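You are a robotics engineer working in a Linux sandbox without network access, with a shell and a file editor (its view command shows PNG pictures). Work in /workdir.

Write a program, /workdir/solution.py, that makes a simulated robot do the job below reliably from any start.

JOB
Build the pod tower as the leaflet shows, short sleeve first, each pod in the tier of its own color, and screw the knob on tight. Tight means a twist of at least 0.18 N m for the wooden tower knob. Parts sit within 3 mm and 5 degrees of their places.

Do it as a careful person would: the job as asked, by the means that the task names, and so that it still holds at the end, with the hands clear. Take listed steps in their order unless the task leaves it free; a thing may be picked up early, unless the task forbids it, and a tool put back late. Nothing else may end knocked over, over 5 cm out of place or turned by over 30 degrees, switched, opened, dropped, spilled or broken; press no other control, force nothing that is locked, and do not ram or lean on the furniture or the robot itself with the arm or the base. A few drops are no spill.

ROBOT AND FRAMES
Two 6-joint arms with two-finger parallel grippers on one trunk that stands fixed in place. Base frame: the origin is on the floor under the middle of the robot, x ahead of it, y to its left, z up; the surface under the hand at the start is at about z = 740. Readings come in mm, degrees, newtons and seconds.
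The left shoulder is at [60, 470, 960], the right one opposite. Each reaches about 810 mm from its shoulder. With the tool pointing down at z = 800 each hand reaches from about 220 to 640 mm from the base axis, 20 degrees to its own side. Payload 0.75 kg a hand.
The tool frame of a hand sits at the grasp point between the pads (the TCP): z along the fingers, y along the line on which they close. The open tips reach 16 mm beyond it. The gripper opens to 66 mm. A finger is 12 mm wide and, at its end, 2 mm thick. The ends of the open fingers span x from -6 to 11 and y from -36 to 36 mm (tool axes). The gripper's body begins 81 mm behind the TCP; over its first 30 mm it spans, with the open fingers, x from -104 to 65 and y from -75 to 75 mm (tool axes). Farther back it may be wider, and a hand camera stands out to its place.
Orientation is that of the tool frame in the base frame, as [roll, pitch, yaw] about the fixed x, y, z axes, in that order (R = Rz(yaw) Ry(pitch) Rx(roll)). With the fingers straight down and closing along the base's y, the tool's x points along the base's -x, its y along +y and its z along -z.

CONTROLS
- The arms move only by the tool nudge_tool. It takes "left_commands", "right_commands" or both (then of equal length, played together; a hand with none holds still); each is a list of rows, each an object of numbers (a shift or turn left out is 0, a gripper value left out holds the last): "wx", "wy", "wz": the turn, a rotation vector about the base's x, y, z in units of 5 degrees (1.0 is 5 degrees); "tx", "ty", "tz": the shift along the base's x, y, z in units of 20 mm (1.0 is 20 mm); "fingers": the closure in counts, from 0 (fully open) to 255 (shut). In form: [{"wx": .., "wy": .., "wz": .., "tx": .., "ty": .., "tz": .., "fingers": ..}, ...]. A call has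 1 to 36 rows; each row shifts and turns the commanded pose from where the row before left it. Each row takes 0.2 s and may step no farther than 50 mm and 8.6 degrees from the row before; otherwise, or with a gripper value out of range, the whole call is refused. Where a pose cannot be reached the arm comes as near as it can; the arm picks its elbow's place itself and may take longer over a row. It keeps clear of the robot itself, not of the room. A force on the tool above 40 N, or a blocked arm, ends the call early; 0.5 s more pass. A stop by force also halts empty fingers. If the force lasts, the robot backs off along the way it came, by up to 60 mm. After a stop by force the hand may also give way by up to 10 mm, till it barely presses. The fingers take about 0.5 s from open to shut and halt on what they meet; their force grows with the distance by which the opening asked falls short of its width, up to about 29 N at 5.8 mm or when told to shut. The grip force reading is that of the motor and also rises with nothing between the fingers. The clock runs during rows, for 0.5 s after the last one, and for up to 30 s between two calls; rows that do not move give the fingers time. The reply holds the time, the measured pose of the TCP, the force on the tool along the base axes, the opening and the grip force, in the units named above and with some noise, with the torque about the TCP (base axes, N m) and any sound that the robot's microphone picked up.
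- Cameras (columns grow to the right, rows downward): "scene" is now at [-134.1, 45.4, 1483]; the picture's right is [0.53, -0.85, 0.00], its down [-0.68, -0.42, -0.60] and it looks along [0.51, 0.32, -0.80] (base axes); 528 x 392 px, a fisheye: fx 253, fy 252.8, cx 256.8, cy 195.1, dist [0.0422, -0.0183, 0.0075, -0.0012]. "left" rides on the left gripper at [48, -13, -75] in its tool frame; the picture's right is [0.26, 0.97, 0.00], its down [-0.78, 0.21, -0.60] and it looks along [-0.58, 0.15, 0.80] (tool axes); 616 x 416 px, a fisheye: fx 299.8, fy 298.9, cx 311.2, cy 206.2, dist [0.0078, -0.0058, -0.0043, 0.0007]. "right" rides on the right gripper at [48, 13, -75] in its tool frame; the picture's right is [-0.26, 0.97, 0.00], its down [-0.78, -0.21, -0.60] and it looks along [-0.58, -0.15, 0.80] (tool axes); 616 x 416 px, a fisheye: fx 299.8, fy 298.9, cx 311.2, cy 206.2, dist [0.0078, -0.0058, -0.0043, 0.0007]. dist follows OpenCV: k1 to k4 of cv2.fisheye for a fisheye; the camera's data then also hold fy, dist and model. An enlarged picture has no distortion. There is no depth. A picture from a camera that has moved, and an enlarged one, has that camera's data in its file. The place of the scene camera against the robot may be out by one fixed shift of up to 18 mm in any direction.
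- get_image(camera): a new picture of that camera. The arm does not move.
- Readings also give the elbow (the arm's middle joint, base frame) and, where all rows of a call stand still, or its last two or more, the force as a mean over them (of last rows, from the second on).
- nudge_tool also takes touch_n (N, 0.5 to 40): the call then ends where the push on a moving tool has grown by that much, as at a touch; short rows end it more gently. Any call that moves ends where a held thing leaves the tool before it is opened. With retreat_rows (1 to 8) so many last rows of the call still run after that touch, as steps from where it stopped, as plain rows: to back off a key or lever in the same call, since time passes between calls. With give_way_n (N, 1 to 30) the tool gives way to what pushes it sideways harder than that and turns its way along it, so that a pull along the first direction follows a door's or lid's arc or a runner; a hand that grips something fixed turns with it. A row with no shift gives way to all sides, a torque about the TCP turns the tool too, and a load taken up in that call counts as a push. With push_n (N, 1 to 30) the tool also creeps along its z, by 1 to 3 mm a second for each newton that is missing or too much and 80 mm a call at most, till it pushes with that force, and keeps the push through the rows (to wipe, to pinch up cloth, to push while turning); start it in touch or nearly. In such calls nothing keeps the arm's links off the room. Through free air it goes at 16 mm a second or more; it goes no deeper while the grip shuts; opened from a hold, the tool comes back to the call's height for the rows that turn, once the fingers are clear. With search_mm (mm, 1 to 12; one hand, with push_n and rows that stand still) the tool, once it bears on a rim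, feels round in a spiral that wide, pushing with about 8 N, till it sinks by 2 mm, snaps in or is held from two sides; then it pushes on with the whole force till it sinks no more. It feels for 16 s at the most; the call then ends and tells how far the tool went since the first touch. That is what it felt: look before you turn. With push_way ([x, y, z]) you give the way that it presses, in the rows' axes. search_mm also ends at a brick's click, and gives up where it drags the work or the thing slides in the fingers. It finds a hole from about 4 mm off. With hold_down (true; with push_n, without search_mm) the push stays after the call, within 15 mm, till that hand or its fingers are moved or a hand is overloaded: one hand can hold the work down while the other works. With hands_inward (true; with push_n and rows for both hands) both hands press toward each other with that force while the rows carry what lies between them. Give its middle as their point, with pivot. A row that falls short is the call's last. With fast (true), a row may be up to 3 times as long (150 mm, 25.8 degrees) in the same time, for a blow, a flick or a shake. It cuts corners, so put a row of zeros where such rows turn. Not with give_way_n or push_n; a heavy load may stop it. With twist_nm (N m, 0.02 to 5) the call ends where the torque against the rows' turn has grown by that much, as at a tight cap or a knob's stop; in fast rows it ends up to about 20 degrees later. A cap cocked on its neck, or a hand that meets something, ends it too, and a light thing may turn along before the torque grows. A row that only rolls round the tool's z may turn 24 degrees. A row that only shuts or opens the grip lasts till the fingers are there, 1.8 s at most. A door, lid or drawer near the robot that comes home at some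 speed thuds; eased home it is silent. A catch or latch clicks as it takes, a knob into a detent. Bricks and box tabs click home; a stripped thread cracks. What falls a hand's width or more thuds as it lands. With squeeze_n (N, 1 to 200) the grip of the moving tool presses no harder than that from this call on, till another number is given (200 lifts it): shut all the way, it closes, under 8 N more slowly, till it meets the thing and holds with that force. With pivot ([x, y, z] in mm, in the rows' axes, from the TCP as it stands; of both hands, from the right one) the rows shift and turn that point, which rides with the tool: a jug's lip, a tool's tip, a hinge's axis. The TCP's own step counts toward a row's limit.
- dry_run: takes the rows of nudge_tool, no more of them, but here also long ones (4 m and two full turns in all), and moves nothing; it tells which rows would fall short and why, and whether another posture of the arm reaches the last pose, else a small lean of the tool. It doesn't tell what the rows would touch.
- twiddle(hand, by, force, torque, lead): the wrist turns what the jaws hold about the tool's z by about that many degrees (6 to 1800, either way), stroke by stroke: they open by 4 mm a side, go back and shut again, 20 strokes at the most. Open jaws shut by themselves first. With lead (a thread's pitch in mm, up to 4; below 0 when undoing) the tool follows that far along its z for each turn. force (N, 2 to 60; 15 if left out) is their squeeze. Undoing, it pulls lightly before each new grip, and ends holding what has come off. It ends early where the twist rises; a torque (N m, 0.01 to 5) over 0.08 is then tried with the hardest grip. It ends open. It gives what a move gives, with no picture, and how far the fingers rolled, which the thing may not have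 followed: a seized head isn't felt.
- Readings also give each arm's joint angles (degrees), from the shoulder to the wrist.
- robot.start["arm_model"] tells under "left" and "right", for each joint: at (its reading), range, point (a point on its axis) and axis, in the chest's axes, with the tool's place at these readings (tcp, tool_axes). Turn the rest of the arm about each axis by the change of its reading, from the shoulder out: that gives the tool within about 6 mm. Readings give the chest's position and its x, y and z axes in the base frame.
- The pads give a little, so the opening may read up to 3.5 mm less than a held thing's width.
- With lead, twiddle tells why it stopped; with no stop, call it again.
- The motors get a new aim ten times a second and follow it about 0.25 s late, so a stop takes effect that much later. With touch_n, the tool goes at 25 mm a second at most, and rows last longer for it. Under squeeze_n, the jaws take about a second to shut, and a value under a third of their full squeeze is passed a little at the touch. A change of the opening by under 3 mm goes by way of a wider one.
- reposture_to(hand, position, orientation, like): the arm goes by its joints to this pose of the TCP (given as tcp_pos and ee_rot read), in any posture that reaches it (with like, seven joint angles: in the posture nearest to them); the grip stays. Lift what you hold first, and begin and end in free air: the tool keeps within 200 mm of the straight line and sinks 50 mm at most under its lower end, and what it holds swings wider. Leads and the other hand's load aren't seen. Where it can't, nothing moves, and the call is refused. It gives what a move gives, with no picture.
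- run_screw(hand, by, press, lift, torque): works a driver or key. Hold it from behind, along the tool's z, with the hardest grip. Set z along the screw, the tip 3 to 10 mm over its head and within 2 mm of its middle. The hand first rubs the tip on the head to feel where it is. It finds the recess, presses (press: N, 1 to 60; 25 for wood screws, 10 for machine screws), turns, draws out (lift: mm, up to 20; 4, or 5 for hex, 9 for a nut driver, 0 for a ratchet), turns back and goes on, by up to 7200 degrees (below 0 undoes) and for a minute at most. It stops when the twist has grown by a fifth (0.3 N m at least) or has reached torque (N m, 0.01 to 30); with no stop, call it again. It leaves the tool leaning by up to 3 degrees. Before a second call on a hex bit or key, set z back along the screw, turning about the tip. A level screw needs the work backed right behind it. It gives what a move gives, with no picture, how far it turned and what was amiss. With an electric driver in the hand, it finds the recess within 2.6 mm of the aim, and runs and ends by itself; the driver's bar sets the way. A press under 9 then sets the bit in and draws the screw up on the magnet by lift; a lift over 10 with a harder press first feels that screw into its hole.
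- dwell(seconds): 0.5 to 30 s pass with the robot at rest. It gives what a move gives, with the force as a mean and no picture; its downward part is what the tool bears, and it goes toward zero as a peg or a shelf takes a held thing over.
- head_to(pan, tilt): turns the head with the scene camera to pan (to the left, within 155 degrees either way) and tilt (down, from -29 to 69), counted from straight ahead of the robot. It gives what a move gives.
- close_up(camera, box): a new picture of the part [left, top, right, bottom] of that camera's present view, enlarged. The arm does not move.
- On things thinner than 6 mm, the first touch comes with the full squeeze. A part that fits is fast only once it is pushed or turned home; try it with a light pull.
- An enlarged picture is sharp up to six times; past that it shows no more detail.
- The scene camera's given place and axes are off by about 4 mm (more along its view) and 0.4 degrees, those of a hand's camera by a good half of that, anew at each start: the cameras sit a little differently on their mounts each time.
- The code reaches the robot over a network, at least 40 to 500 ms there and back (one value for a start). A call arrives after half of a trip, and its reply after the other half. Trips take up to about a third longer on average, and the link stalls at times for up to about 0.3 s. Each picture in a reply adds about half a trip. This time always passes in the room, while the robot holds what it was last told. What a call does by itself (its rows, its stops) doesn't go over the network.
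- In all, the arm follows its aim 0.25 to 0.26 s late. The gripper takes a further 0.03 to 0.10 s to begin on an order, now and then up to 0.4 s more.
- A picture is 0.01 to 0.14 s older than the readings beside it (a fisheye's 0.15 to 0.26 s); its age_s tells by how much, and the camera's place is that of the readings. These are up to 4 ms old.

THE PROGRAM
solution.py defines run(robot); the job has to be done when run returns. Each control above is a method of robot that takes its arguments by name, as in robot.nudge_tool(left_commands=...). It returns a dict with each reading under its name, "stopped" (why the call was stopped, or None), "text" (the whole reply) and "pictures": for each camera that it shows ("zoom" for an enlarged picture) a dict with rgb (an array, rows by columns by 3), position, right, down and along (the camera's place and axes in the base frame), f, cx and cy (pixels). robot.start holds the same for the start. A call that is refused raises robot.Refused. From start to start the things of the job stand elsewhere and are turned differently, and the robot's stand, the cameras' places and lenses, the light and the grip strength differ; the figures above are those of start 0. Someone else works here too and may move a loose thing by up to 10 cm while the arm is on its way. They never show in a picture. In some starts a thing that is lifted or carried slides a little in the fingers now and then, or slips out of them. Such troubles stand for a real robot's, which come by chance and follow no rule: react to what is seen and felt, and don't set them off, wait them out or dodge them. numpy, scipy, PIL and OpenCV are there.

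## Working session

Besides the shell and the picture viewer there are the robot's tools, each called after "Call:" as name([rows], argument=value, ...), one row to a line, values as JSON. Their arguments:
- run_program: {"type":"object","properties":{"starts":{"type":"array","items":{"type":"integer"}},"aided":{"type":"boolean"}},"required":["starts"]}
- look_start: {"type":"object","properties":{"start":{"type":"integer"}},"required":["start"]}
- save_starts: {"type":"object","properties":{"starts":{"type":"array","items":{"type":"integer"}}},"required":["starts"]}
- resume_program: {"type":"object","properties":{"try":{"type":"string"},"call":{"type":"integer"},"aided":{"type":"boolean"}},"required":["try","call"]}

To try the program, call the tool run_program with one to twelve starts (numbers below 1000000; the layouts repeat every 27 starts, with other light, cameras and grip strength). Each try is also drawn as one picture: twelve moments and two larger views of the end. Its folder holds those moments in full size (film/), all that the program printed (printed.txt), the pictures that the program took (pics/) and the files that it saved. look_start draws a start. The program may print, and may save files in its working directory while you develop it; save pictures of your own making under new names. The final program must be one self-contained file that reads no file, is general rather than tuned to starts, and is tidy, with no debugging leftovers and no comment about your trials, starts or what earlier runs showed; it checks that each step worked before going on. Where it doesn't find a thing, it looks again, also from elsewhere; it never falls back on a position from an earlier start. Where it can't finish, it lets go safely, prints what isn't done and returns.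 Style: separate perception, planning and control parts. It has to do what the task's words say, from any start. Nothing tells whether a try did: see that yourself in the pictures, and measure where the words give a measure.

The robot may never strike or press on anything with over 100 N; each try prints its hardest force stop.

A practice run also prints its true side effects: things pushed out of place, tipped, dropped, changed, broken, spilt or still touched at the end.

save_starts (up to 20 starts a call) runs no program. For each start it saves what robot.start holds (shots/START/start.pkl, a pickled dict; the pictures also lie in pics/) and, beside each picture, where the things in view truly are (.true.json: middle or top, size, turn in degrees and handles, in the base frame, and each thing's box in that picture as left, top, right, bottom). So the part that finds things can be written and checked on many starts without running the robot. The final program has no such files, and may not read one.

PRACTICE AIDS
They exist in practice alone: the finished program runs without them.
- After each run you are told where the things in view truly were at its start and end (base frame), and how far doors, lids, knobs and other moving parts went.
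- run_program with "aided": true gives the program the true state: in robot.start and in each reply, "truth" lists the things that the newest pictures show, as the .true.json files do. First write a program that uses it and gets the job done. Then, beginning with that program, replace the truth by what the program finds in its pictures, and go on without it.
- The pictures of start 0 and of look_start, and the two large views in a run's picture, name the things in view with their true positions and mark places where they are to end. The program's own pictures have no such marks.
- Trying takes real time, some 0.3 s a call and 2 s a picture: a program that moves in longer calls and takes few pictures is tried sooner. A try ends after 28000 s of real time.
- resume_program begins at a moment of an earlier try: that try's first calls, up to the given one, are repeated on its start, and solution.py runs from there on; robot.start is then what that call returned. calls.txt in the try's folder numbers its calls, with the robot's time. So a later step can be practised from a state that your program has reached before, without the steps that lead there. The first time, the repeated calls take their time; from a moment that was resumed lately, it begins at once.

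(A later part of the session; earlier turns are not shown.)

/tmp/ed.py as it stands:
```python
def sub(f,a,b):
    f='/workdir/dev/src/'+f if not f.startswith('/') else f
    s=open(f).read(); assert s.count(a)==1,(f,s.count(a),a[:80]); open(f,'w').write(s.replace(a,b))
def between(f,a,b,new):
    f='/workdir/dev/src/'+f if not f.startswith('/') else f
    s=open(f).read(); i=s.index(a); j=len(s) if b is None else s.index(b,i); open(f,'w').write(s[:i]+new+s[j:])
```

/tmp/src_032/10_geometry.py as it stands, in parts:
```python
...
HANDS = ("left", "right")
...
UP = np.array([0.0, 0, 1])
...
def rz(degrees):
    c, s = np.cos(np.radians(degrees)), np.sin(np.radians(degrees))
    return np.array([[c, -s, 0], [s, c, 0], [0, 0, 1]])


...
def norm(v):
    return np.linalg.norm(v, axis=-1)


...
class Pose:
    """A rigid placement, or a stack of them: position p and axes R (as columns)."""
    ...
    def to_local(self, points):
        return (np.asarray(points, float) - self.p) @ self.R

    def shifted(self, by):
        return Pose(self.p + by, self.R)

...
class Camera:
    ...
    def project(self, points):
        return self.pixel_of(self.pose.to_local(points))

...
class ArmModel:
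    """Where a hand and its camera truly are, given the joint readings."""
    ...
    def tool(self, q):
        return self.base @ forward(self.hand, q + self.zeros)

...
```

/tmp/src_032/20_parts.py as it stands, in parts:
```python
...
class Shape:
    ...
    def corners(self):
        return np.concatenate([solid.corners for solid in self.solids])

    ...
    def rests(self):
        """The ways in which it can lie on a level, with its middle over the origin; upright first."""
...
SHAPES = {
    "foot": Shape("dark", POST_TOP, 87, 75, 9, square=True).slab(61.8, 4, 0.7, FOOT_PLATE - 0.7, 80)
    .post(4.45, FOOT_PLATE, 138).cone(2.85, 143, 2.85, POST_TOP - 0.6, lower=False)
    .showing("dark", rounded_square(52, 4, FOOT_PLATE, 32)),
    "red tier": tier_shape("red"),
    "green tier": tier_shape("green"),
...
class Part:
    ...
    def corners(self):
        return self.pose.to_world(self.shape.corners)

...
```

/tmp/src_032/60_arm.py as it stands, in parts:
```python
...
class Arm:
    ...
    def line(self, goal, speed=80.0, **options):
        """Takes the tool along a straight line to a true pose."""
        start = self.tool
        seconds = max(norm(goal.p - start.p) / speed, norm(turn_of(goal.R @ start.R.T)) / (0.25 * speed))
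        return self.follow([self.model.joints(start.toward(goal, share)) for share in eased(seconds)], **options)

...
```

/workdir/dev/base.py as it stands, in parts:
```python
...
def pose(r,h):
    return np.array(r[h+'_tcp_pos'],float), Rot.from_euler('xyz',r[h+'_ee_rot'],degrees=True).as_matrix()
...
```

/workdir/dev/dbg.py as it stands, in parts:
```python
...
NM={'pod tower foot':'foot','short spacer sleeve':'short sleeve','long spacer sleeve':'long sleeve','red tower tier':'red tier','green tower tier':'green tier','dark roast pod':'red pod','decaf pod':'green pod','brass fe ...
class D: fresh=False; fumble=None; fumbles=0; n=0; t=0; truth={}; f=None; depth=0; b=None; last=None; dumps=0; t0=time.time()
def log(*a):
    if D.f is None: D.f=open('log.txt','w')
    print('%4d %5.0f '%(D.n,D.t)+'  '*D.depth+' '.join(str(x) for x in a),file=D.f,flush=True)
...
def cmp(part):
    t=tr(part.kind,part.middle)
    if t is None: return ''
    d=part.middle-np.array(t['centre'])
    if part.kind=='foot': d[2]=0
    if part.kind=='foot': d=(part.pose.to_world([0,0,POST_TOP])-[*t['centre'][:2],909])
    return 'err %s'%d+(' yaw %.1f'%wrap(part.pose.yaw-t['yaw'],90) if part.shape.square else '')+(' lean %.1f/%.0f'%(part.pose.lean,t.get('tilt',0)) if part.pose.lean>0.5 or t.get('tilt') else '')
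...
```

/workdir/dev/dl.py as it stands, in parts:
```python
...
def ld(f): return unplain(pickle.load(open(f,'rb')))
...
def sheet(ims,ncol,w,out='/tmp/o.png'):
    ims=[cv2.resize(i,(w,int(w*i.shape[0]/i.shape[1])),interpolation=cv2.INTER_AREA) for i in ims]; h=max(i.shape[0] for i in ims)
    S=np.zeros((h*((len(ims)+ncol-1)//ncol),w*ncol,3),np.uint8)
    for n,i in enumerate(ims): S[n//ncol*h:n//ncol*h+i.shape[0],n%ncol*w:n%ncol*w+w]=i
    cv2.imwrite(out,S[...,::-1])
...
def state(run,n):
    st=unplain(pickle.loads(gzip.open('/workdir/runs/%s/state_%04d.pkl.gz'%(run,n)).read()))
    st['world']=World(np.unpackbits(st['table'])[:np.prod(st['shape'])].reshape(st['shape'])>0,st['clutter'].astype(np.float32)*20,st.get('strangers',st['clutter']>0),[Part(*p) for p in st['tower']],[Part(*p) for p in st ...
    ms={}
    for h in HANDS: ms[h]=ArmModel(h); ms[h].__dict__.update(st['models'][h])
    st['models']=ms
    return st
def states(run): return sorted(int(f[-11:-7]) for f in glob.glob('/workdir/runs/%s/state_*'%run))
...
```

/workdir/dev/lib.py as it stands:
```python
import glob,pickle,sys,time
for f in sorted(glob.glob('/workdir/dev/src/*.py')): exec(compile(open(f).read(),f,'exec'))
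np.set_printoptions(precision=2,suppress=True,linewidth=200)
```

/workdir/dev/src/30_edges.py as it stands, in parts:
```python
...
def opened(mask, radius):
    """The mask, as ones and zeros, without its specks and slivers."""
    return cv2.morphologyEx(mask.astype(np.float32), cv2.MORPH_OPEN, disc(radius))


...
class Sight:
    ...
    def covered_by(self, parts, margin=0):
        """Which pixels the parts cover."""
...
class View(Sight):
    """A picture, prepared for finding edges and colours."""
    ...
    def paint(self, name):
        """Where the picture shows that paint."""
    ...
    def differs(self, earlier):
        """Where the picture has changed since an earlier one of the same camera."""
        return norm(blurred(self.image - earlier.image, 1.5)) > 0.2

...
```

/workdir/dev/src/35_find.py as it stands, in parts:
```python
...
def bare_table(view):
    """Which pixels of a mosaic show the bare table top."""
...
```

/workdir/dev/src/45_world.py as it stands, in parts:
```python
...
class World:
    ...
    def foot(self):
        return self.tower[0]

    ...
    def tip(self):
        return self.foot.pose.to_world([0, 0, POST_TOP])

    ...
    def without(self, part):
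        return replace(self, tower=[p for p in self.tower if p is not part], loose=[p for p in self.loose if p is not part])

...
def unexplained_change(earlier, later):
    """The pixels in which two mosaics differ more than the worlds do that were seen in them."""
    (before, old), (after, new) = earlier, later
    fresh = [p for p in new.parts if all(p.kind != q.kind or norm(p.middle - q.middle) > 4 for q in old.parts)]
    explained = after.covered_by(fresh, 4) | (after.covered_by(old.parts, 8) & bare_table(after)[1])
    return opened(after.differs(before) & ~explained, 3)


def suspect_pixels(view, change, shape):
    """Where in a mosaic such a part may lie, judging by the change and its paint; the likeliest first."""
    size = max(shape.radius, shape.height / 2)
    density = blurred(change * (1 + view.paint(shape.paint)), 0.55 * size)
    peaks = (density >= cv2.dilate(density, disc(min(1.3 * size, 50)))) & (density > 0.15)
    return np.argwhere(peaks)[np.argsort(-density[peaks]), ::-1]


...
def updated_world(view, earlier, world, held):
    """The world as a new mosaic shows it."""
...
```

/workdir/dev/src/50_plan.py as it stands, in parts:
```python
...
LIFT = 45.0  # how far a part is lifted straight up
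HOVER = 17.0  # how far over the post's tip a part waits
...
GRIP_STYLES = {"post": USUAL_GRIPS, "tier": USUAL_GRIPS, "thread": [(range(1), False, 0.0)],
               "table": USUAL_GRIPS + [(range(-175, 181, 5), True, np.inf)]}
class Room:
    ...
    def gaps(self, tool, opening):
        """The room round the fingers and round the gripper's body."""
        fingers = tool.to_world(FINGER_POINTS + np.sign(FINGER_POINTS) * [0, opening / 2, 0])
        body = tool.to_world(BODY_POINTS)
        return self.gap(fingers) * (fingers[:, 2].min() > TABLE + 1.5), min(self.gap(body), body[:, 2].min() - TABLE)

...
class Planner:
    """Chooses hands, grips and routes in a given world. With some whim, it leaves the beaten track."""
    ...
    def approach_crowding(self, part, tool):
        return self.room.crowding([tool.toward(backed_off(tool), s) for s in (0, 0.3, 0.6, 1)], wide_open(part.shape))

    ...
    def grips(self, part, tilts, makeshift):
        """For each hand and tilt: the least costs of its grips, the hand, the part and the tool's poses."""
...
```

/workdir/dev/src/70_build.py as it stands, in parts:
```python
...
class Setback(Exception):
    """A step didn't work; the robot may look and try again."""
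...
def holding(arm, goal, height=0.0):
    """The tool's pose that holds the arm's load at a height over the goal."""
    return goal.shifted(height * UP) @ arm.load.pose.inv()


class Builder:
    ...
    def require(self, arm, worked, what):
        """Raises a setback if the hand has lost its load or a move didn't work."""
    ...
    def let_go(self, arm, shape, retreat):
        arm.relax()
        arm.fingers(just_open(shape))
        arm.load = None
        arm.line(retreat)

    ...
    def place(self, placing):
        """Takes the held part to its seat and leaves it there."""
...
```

```bash
cd /workdir; cat > /tmp/e.py <<'E'
exec(open('/tmp/ed.py').read())
between('70_build.py','        if norm((seen.middle - tip)[:2]) > 8:','    def place(self','''        if norm((seen.middle - tip)[:2]) > seen.shape.radius:
            self.require(arm, arm.line(arm.tool.shifted(LIFT * UP)), f"lift the {seen.kind}")
            return
        eased_off = Pose(seen.pose.p, rz(seen.pose.yaw)) if seen.pose.lean < 8 else seen.pose
        clear = holding(arm, eased_off, tip[2] + HOVER - seen.corners[:, 2].min())
        if not (arm.line(holding(arm, eased_off, 4), 25, contact=True) and arm.line(clear, 50, contact=True)):
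            self.let_go(arm, seen.shape, clear)
            raise Setback(f"could not draw the {seen.kind} off the post")

''')
E
python /tmp/e.py; cat > /tmp/t11.py <<'E'
exec(open('/workdir/dev/dl.py').read())
import re
for run in sorted(os.path.basename(d) for d in glob.glob('/workdir/runs/03[012]_*')):
    ns=states(run); lines=open('/workdir/runs/%s/log.txt'%run).read().split('\n')
    for l in lines:
        if 'slipped out' not in l: continue
        n=int(l.split()[0]); kind=re.search(r'SETBACK the (.*) slipped',l)[1]
        if not [k for k in ns if k>n]: continue
        a,b=max(k for k in ns if k<n),min(k for k in ns if k>n)
        A,B=state(run,a),state(run,b)
        if 'scene' not in A or not B['truth']: continue
        va,vb=View(A['scene']),View(B['scene']); D.truth=B['truth']
        same=[p for p in A['world'].loose if p.kind==kind]
        gone=[p for p in same if all(q.kind!=kind or norm(q.middle-p.middle)>4 for q in B['world'].loose)]
        if not gone: continue
        w=A['world'].without(gone[0]); w2=updated_world(vb,va,w,[])
        new=[p for p in w2.parts if p.kind==kind and all(q.kind!=kind or norm(q.middle-p.middle)>4 for q in w.parts)]
        ts=[t for t in D.truth if NM.get(t['name'])==kind and all(q.kind!=kind or norm(q.middle-t['centre'])>12 for q in w.parts)]
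        s='%s %d %s: true %s found %s'%(run,b,kind,[(t['centre'],t.get('tilt')) for t in ts],[cmp(p) for p in new])
        if ts and (not new or norm(new[0].middle-ts[0]['centre'])>12):
            ch=unexplained_change((va,A['world']),(vb,w2)); px=suspect_pixels(vb,ch,SHAPES[kind])
            s+=' suspects off by %s'%norm(px[:4]-vb.camera.project(np.array(ts[0]['centre'],float))).round()
        print(s,flush=True)
E
python /tmp/t11.py 2>&1 | cut -c1-210
```

```text
031_start112 332 green pod: true [([509.0, 297.0, 761.0], 77)] found ['err [-3.5  0.8 -0.5] lean 75.2/77']
032_start114 125 knob: true [([438.0, 162.0, 771.0], 0)] found [] suspects off by [  2. 300.]
032_start114 253 red tier: true [([447.0, 194.0, 798.0], 4)] found [] suspects off by [20.]
032_start114 280 red tier: true [([433.0, 285.0, 798.0], 4)] found [] suspects off by [26.]
032_start115 213 red pod: true [([300.0, 265.0, 761.0], 77)] found ['err [ 2.8 -5.2 -0.5] lean 75.2/77']
032_start115 481 knob: true [([361.0, 22.0, 899.0], 90)] found ['err [ 120.1    4.2 -138.5] lean 135.0/90'] suspects off by [ 28. 219. 149. 130.]
032_start116 118 knob: true [([355.0, -20.0, 801.0], 0)] found [] suspects off by [  2. 246. 198.]
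032_start116 363 red pod: true [([637.0, -203.0, 765.0], 96)] found ['err [-0.5 -1.7 -2.2] lean 90.0/96']
032_start116 611 knob: true [([382.0, 117.0, 899.0], 0)] found [] suspects off by [5.]
032_start117 73 green pod: true [([544.0, 256.0, 768.0], 0)] found [] suspects off by [  8. 347.]
032_start117 341 long sleeve: true [([327.0, -201.0, 779.0], 0)] found [] suspects off by [142.  27.]
032_start117 499 green pod: true [([377.0, -207.0, 761.0], 77)] found ['err [-3.   1.2 -0.5] lean 75.2/77']
032_start117 591 knob: true [([401.0, 25.0, 897.0], 70)] found [] suspects off by [107.  41. 166. 114.]
032_start118 68 long sleeve: true [([517.0, 114.0, 781.0], 0)] found [] suspects off by [100.  24.]
032_start118 130 short sleeve: true [([357.0, 156.0, 768.0], 0)] found ['err [-3.2  2.6  6.7]']
032_start118 188 red pod: true [([337.0, -249.0, 761.0], 77)] found ['err [ 2.9  2.4 -0.5] lean 75.2/77']
032_start118 247 red pod: true [([48.0, 100.0, 161.0], 77)] found [] suspects off by [544. 559. 502.]
032_start119 84 green pod: true [([543.0, 456.0, 762.0], 180)] found ['err [-3.1 -2.4 -0. ] lean 180.0/180']
032_start119 227 red pod: true [([389.0, 280.0, 762.0], 0), ([413.0, 215.0, 762.0], 180)] found ['err [-5.3 -2.1  0. ]', 'err [-5.7 -1.7 -0. ] lean 180.0/180']
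032_start119 365 long sleeve: true [([384.0, 74.0, 833.0], 0)] found ['err [-6.1 -2.4  0. ]']
032_start119 431 green pod: true [([423.0, 82.0, 888.0], 0)] found [] suspects off by [ 14. 128. 210.]
```

```bash
cd /workdir; cat > /tmp/a.py <<'E'
exec(open('/workdir/dev/dl.py').read())
ims=[]
for run,b,kind,c in (('032_start117',591,'knob',[401,25,897]),('032_start115',481,'knob',[361,22,899]),('032_start117',341,'long sleeve',[327,-201,779]),('032_start118',68,'long sleeve',[517,114,781])):
    a=max(k for k in states(run) if k<b); A,B=state(run,a),state(run,b); va,vb=View(A['scene']),View(B['scene'])
    w=A['world'].without([p for p in A['world'].loose if p.kind==kind][0]); w2=updated_world(vb,va,w,[])
    ch=unexplained_change((va,A['world']),(vb,w2)); px=suspect_pixels(vb,ch,SHAPES[kind]); u=vb.camera.project(np.array(c,float))
    for im in (va.camera.rgb.copy(),vb.camera.rgb.copy(),np.uint8(np.dstack([ch*255,vb.paint(SHAPES[kind].paint)*255,vb.differs(va)*255]))):
        for k,p in enumerate(px[:4]): cv2.putText(im,str(k),tuple(p.tolist()),0,0.5,(255,255,255),2)
        ims.append(cv2.getRectSubPix(im,(300,300),tuple(u.tolist())))
sheet(ims,6,250)
E
python /tmp/a.py
```

```text
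(no output)
```

View /tmp/o.png

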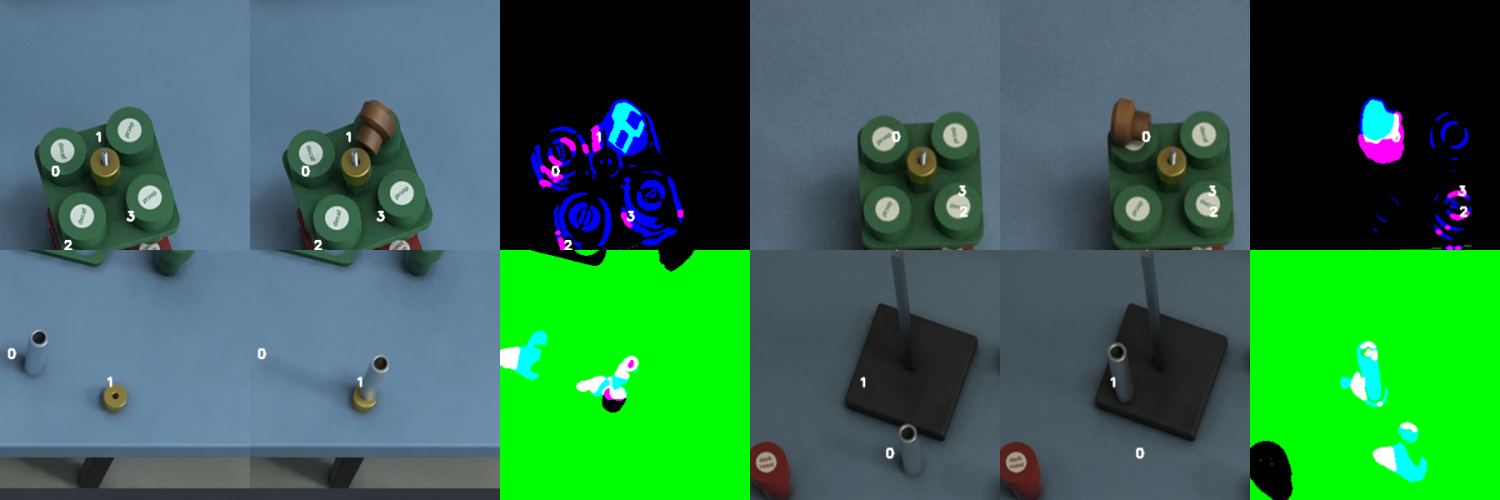

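```bash
cd /workdir; cat > /tmp/e.py <<'E'
exec(open('/tmp/ed.py').read())
between('45_world.py','    fresh = [p for p in new.parts','    return opened(after','''    come, gone = ([p for p in a.parts if all(p.kind != q.kind or norm(p.middle - q.middle) > 12 for q in b.parts)]
                  for a, b in ((new, old), (old, new)))
    explained = after.covered_by(come, 4) | (after.covered_by(gone, 8) & bare_table(after)[1])
''')
E
python /tmp/e.py; python /tmp/t11.py 2>&1 | grep suspects | cut -c1-210; cd runs; grep -vE "settle|glide|lower  => True|fingers  =>|sight_load|sight_tower|choose_site" 032_start116/log.txt | grep -B8 -A6 "could not find the red" | cut -c1-250
```

```text
032_start114 125 knob: true [([438.0, 162.0, 771.0], 0)] found [] suspects off by [  2. 300.]
032_start114 253 red tier: true [([447.0, 194.0, 798.0], 4)] found [] suspects off by [23.]
032_start114 280 red tier: true [([433.0, 285.0, 798.0], 4)] found [] suspects off by [27.]
032_start115 481 knob: true [([361.0, 22.0, 899.0], 90)] found ['err [ 120.1    4.2 -138.5] lean 135.0/90'] suspects off by [ 28. 219. 149. 130.]
032_start116 118 knob: true [([355.0, -20.0, 801.0], 0)] found [] suspects off by [  2. 246. 198.]
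032_start116 611 knob: true [([382.0, 117.0, 899.0], 0)] found [] suspects off by [5.]
032_start117 73 green pod: true [([544.0, 256.0, 768.0], 0)] found [] suspects off by [  9. 344.]
032_start117 341 long sleeve: true [([327.0, -201.0, 779.0], 0)] found [] suspects off by [ 20. 142.]
032_start117 591 knob: true [([401.0, 25.0, 897.0], 70)] found [] suspects off by [  5. 115. 125. 112.]
032_start118 68 long sleeve: true [([517.0, 114.0, 781.0], 0)] found [] suspects off by [ 12. 100.]
032_start118 247 red pod: true [([48.0, 100.0, 161.0], 77)] found [] suspects off by [544. 559. 495.]
032_start119 431 green pod: true [([423.0, 82.0, 888.0], 0)] found [] suspects off by [ 14. 128. 210.]
 133   401 survey  => tower 1 loose 13 missing ['red pod'] | foot err [-2.4 -0.7 -0. ] yaw 0.2 skews [] | TRUE red pod [([359.0, -27.0, 762.0], 0)] | FALLEN knob@[351.9 -20.4 785.1] lean 1 suspects 3 (3s)
 133   401 seek red pod
 133   401   inspect [532.5 448. ]
 143   428     find_stray  => 0.05 red pod@[446.2 214.  765.2] err [147.5  -4.7  14.5] lean 59.3/0 places 1 (8s)
 143   428   inspect [741.5 548.9]
 155   472     find_stray  => 0.25 red pod@[356.8 -16.  748.3] err [-1.2 29.2 -1.4] lean 56.0/0 places 3 (17s)
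 155   472   inspect [735.3 508.3]
 165   515     find_stray  => 0.15 red pod@[381.6  21.5 744.7] err [14.5 29.6 -9.4] lean 69.1/0 places 5 (27s)
 199   637   SETBACK could not find the red pod
 203   644 survey  => tower 1 loose 13 missing ['red pod'] | foot err [-2.7 -0.7 -0. ] yaw 0.3 skews [] | TRUE red pod [([359.0, -27.0, 762.0], 0)] | FALLEN knob@[352.  -20.4 785.1] lean 1 (3s)
 203   644 plan_nearing  => T(knob@[352.  -20.4 785.1] tilt19 cost0.3 Pl(left table [420. 440. 740.] rel0)) 
 203   644 pick T(knob@[352.  -20.4 785.1] tilt19 cost0.3 Pl(left table [420. 440. 740.] rel0))
 206   654   sight_part knob@[352.  -20.4 785.1] => 0.86 moved [ 1.5 -0.  -1.2] err [-1.4 -0.6 -0. ] lean 0.8/0 
 210   662 place Pl(left table [420. 440. 740.] rel0)
 222   686 survey  => tower 1 loose 14 missing [] | foot err [-2.4 -0.6 -0. ] yaw 0.3 skews [] suspects 2 (3s)
```

```bash
cd /workdir; cat dev/v8.py; nproc; ls shots | wc -l
```

```text
# offline planning rehearsal on saved surveys, with the Builder's own decisions; args: seed starts..
exec(open('/workdir/dev/dl.py').read())
class FakeArm:
    load=None
    def __init__(s,h,rng): s.hand=h; s.model=ArmModel(h)
def desc(p): 
    t=p.part.pose@p.grip; return '%s%s%d'%(''.join(w[0] for w in p.part.kind.split()),p.placing.hand[0].upper(),180-t.lean+.5)+('(c%.0f)'%p.cost if p.cost>4.5 else '')+('>%d,%d'%tuple(p.placing.goal.p[:2]) if p.placing.seat.on=='table' else '')+('/lean%d'%p.placing.goal.lean if 5<p.placing.goal.lean<175 else '')
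class Fake(Builder):
    def __init__(s,w,rng):
        s.arms={h:FakeArm(h,rng) for h in HANDS}; s.site=None; s.sought=set(); s.setbacks=0; s.straightenings=0; s.rng=rng; s.txt=[]; s.believe(w); s.moves=0
    def move(s,p,what):
        if p is None: raise Stuck(what)
        s.moves+=1
        w=s.world.without(p.part)
        if s.rng and (s.moves==1 or s.rng.random()<0.06):
            for _ in range(50):
                rests=p.part.shape.rests(); rest=rests[s.rng.integers(len(rests))] if s.moves>1 or p.part.kind=='knob' else Pose()
                a=p.part.pose.p if s.moves==1 else p.part.pose.p+s.rng.random()*(p.placing.goal.p-p.part.pose.p)
                q=p.part.at(Pose([*(a[:2]+75*rz(s.rng.random()*360)[:2,0]),TABLE],rz(s.rng.random()*360))@rest)
                taken=np.any([~w.table,w.clutter>0,*(footprint(x.corners) for x in w.parts)],axis=0)
                if look_up(distance_to(taken),q.corners).min()>4: s.txt.append('[%s to %d,%d lean %d]'%(q.kind,*q.middle[:2],q.pose.lean)); return s.believe(replace(w,loose=w.loose+[q]))
        q=Part(p.part.kind,p.placing.seat.pose); s.txt.append(desc(p))
        s.believe(replace(w,loose=w.loose+[q]) if p.placing.seat.on=='table' else replace(w,tower=w.tower+[q]))
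    def drag(s,site):
        pose=site.pose if not s.rng else Pose(site.pose.p+[*s.rng.normal(0,4,2),0],rz(site.pose.yaw+s.rng.normal(0,2)))
        s.txt.append('drag%s>%d,%d'%(site.hand[0].upper(),*pose.p[:2])); s.believe(replace(s.world,tower=[s.world.foot.at(pose)]))
    def seek(s,k): raise Stuck('missing '+k)
def world_of(s):
    f='/tmp/w%d.pkl'%s
    if not os.path.exists(f):
        out=pickle.load(open(glob.glob(f'/workdir/runs/02[018]_start{s}/survey.pkl')[0],'rb'))
        w=first_world(View(mosaic([Camera(p) for p,t in out])))
        for p in list(w.loose):
            t=min(out[0][1],key=lambda t:norm((p.middle-t['centre'])[:2]))
            if NM.get(t['name'])!=p.kind: print('  (%s taken for %s)'%(t['name'],p.kind)); w=w.without(p)
        for t in out[0][1]:
            k=NM.get(t['name'])
            if k and k in w.missing() and all(norm((p.middle-t['centre'])[:2])>35 for p in w.parts): print('  (not seen: %s)'%k); w.loose.append(Part(k,Pose([*t['centre'][:2],TABLE])))
        pickle.dump(plain(w),open(f,'wb'))
    return ld(f)
if __name__=='__main__':
  seed=int(sys.argv[1])
  for s in map(int,sys.argv[2:]):
    b=Fake(world_of(s),np.random.default_rng(seed*100+s) if seed else None); t0=time.time(); res='ok'
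    try:
        for i in range(45):
            if len(b.world.tower)==15: break
            b.next_step()
        else: res='LOOP'
    except Stuck as e: res='STUCK %s'%e
    if res!='ok': pickle.dump(plain(b.world),open('/tmp/bad_%d_%d.pkl'%(seed,s),'wb'))
    print(s,res,'%d moves %.0fs'%(b.moves,time.time()-t0),' '.join(t for t in b.txt if '>' in t or '[' in t or '(' in t),flush=True)
2
40
```

```bash
cd /workdir; export OMP_NUM_THREADS=1 OPENBLAS_NUM_THREADS=1; (timeout 560 python dev/v8.py 3 $(seq 0 13) > /tmp/r1.txt 2>&1 &); timeout 560 python dev/v8.py 3 $(seq 14 26) > /tmp/r2.txt 2>&1; sleep 15; cat /tmp/r1.txt /tmp/r2.txt | cut -c1-150
```

```text
0 ok 22 moves 19s [red pod to 349,-52 lean 0] gpL0>340,280 gpL20>460,360 kL0>440,440 ssL10>400,320 dragL>366,71 [green pod to 413,287 lean 75] [green 
1 ok 18 moves 15s [knob to 326,-87 lean 71] kR12>460,-360 dragR>369,-142 [short sleeve to 499,-79 lean 90] [green pod to 385,-334 lean 75]
2 ok 17 moves 18s dragR>414,87 [knob to 568,-158 lean 179] kR40>311,185/lean90 kL45(c5)>320,200
3 ok 16 moves 21s [knob to 521,-199 lean 71] kR22>280,180
4 ok 20 moves 11s [ferrule to 300,-69 lean 0] dragR>414,90 kL0>460,240 [red tier to 614,190 lean 0] [red tier to 616,180 lean 0] [green tier to 515,-3
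5 ok 19 moves 13s [red pod to 307,70 lean 0] kL0>300,200 ssL10>420,220 rpL0>440,340 dragR>379,70 [red pod to 316,-279 lean 75]
6 ok 22 moves 10s [red pod to 549,-186 lean 0] gpR10>420,-360 kR0>400,-280 fR0>500,-380 rpR10>580,-360 dragL>465,-133 rtL30>560,520 rpL0>420,120 gpL10
7 ok 19 moves 19s [green pod to 245,-22 lean 0] rpR0>360,-200 dragR>354,-49 kR50>500,-220 [red pod to 457,-32 lean 179] rpR40>378,-210/lean75
8 ok 18 moves 15s [red pod to 330,-91 lean 0] gpL0>340,280 ssL0>380,220 dragL>369,77 kL0>440,360
9 ok 18 moves 16s [green pod to 333,217 lean 0] ssL0>380,280 lsR10>360,-140 dragL>375,75 kL40>460,420
10 ok 21 moves 20s [long sleeve to 380,56 lean 0] lsL0>340,240 dragL>382,75 kL50>520,240 [red pod to 415,-154 lean 75] [red pod to 459,166 lean 179] r
11 ok 21 moves 16s [green pod to 381,55 lean 0] gpL0>460,280 kL10>300,220 ssL0>400,420 gpL10>320,-80 dragL>372,78 [red pod to 460,-145 lean 179] rpR55
12 ok 19 moves 15s [green pod to 316,-56 lean 0] kR0>420,-320 [green pod to 382,-22 lean 179] gpR55(c5)>290,41/lean75 dragR>392,-77 gpL24>300,120
13 ok 16 moves 11s [red pod to 325,-1 lean 0] dragL>375,102 [red tier to 541,157 lean 0]
14 ok 17 moves 14s [red pod to 471,-196 lean 0] lsR0>460,-300 dragL>388,-89 kR40>460,-380
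15 ok 18 moves 14s [green pod to 359,-180 lean 0] ssR0>380,-260 gpR0>400,-400 dragR>376,-72 kR40>560,-480
16 ok 17 moves 16s [knob to 359,154 lean 134] kL35>373,231/lean71 dragL>400,90 kL17>400,400
17 ok 18 moves 15s [red pod to 397,108 lean 0] ssL0>400,240 rpL0>360,320 dragL>356,95 kL30>480,400
18 ok 19 moves 17s [green pod to 280,-14 lean 0] kL10>340,280 ssL0>300,200 dragL>386,77 [red pod to 319,-59 lean 179] rpL40(c6)>431,220/lean90
19 ok 21 moves 38s [red tier to 620,237 lean 0] rpL0>540,340 rpL0>420,420 dragR>424,127 kR0>340,-20 [long sleeve to 341,87 lean 90] lsL10>476,313/lean
20 ok 19 moves 17s [red pod to 356,8 lean 0] rpL0>340,240 ssL0>420,240 rpL0>440,380 dragL>383,72 kL40>540,400
21 ok 19 moves 14s [green pod to 435,-105 lean 0] fR10>480,-240 lsL0>340,160 gpR0>500,-320 dragL>384,-73 kR0>440,-380
22 ok 20 moves 12s [green pod to 407,-47 lean 0] gpR0>300,-220 kR20>460,-280 gpR0>360,-300 dragL>378,-83 [green tier to 523,-99 lean 0] [green tier to
23 ok 19 moves 19s [green tier to 588,-62 lean 0] rpL0>480,400 gpL0>400,540 dragL>373,72 kR40>300,200 [red pod to 480,19 lean 0]
24 ok 20 moves 48s [green pod to 395,-130 lean 0] fR10>480,-240 gpR0>380,-380 dragL>417,-88 ssL50>360,60 kL20>340,20 kR20>400,-240
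25 STUCK move the knob 20 moves 43s [red pod to 382,26 lean 0] kL0>400,460 fL0>540,420 lsL0>320,240 rpR10>340,-120 dragL>381,90 gtR40>400,-240 [knob t
26 ok 19 moves 16s [red pod to 487,-19 lean 0] gpL0>480,340 kL0>460,420 ssL0>380,400 dragL>402,111 [green tier to 472,-21 lean 0]
```

```bash
cd /workdir; grep "^25" /tmp/r2.txt; cat > /tmp/a.py <<'E'
exec(open('/workdir/dev/dl.py').read())
w=ld('/tmp/bad_3_25.pkl'); print(w.foot.pose.p,[(p.kind,p.middle,p.pose.R[:,2]) for p in w.loose])
E
python /tmp/a.py
```

```text
25 STUCK move the knob 20 moves 43s [red pod to 382,26 lean 0] kL0>400,460 fL0>540,420 lsL0>320,240 rpR10>340,-120 dragL>381,90 gtR40>400,-240 [knob to 414,178 lean 134]
[381.2  90.5 740. ] [('knob', array([414.2, 178.9, 760.5]), array([ 0.2, -0.7, -0.7]))]
```

```bash
cd /workdir; cat > /tmp/a.py <<'E'
exec(open('/workdir/dev/dl.py').read())
w=ld('/tmp/bad_3_25.pkl'); part=w.loose[0]; P=Planner(w,{h:ArmModel(h) for h in HANDS}); print(w.foot.pose.yaw, w.foot.pose.to_local(part.middle), w.foot.pose.R.T@part.pose.R[:,2])
print([round(r.lean) for r in part.shape.rests()])
for tilts,mk,_ in GRIP_STYLES['table']:
    n=0; ok=[]
    for b,hand,_,tools in P.grips(part,tilts,mk):
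        for i in np.flatnonzero(np.isfinite(b)):
            n+=1; c=P.approach_crowding(part,tools[i])
            if np.isfinite(c): ok.append((hand[0],round(180-tools[i].lean),round(b[i],1),round(c,1)))
            elif n%15==0 and not mk: print('   ',hand,round(180-tools[i].lean),tools[i].R[:,2],np.round(P.room.gaps(tools[i],52),1))
    print(mk,n,ok[:10])
E
python /tmp/a.py
```

```text
70.03055900030816 [94.4 -0.9 20.5] [-0.6 -0.4 -0.7]
[0, 72, 180, 90, 135]
    left 15 [ 0.1 -0.3 -1. ] [0. 0.]
False 20 [('l', 55, np.float64(2.0), np.float64(1.4)), ('l', 35, np.float64(0.6), np.float64(0.9)), ('l', 45, np.float64(0.9), np.float64(0.6))]
    left 10 [ 0.  -0.2 -1. ] [0. 0.]
False 20 [('l', 50, np.float64(1.6), np.float64(0.8)), ('l', 40, np.float64(1.3), np.float64(1.1)), ('l', 30, np.float64(0.5), np.float64(1.4)), ('l', 40, np.float64(0.8), np.float64(0.7))]
True 276 [('l', 50, np.float64(1.6), np.float64(0.4)), ('l', 50, np.float64(1.7), np.float64(0.5)), ('l', 40, np.float64(1.2), np.float64(1.3)), ('l', 40, np.float64(1.3), np.float64(1.0)), ('l', 40, np.float64(1.3), np.float64(1.1)), ('l', 50, np.float64(1.7), np.float64(0.7)), ('l', 55, np.float64(2.0), np.float64(1.0)), ('l', 35, np.float64(1.1), np.float64(1.8)), ('l', 30, np.float64(0.5), np.float64(1.0)), ('l', 35, np.float64(0.6), np.float64(0.5))]
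```

```bash
cd /workdir; cp -r dev/src /tmp/src_033; grep -n "\.width\|wide_open\|just_open\|release_height\|release_for\|\.placing(\|let_go" dev/src/*.py | cut -c1-190
```

```text
dev/src/20_parts.py:48:        self.pinch, self.width, self.square, self.two_way = pinch, width, square, two_way
dev/src/50_plan.py:121:def wide_open(shape):
dev/src/50_plan.py:122:    return min(shape.width + 18, FULL_OPENING)
dev/src/50_plan.py:125:def just_open(shape):
dev/src/50_plan.py:126:    return shape.width + 10
dev/src/50_plan.py:195:        return self.room.crowding([tool.toward(backed_off(tool), s) for s in (0, 0.3, 0.6, 1)], wide_open(part.shape))
dev/src/50_plan.py:197:    def release_height(self, shape, tool, seat):
dev/src/50_plan.py:203:                cost = self.room.crowding([tool.shifted(height * UP)], just_open(shape)) + fall
dev/src/50_plan.py:208:        return best[0] + 0.3 * self.room.crowding(way, shape.width), best[1]
dev/src/50_plan.py:210:    def release_for(self, hand, shape, tool, seat):
dev/src/50_plan.py:212:        height = self.release_height(shape, tool, seat)[1]
dev/src/50_plan.py:229:            cost, releases[index] = self.release_height(shape, tools[index], options[index][0])
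dev/src/50_plan.py:256:                    placing = self.placing(hand, part.shape, grip, seats, limit - cost)
dev/src/50_plan.py:266:        tip, mount, width = self.world.tip, self.models[hand].mount, load.shape.width
dev/src/55_site.py:164:            if placing := planner.placing(hand, load.shape, load.pose.inv(), table_seats(spot, rest, drop)):
dev/src/70_build.py:55:        if arm.load and arm.opening < arm.load.shape.width - 7:
dev/src/70_build.py:57:            arm.fingers(just_open(load.shape))
dev/src/70_build.py:191:        arm.fingers(wide_open(part.shape))
dev/src/70_build.py:203:        if not reached or not -7 < arm.opening - part.shape.width < 2 + 4 * part.shape.square:
dev/src/70_build.py:204:            self.let_go(arm, part.shape, backed_off(arm.tool))
dev/src/70_build.py:208:    def let_go(self, arm, shape, retreat):
dev/src/70_build.py:210:        arm.fingers(just_open(shape))
dev/src/70_build.py:226:            self.let_go(arm, seen.shape, clear)
dev/src/70_build.py:234:        release = self.planner.release_for(arm.hand, part.shape, holding(arm, placing.goal), seat)
dev/src/70_build.py:255:            self.let_go(arm, part.shape, arm.tool.shifted((hover.p[2] - arm.tool.p[2]) * UP))
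dev/src/70_build.py:299:        arm.fingers(wide_open(foot.shape))
dev/src/70_build.py:335:            arm.fingers(just_open(shape) + 3)
dev/src/70_build.py:348:        self.let_go(arm, shape, arm.tool.shifted(40 * UP))
dev/src/70_build.py:356:        arm.fingers(wide_open(knob.shape))
dev/src/70_build.py:371:        placing = to_tower and self.planner.placing(arm.hand, arm.load.shape, arm.load.pose.inv(), tower_seats(self.world))
dev/src/70_build.py:473:                self.let_go(arm, arm.load.shape, above)
```

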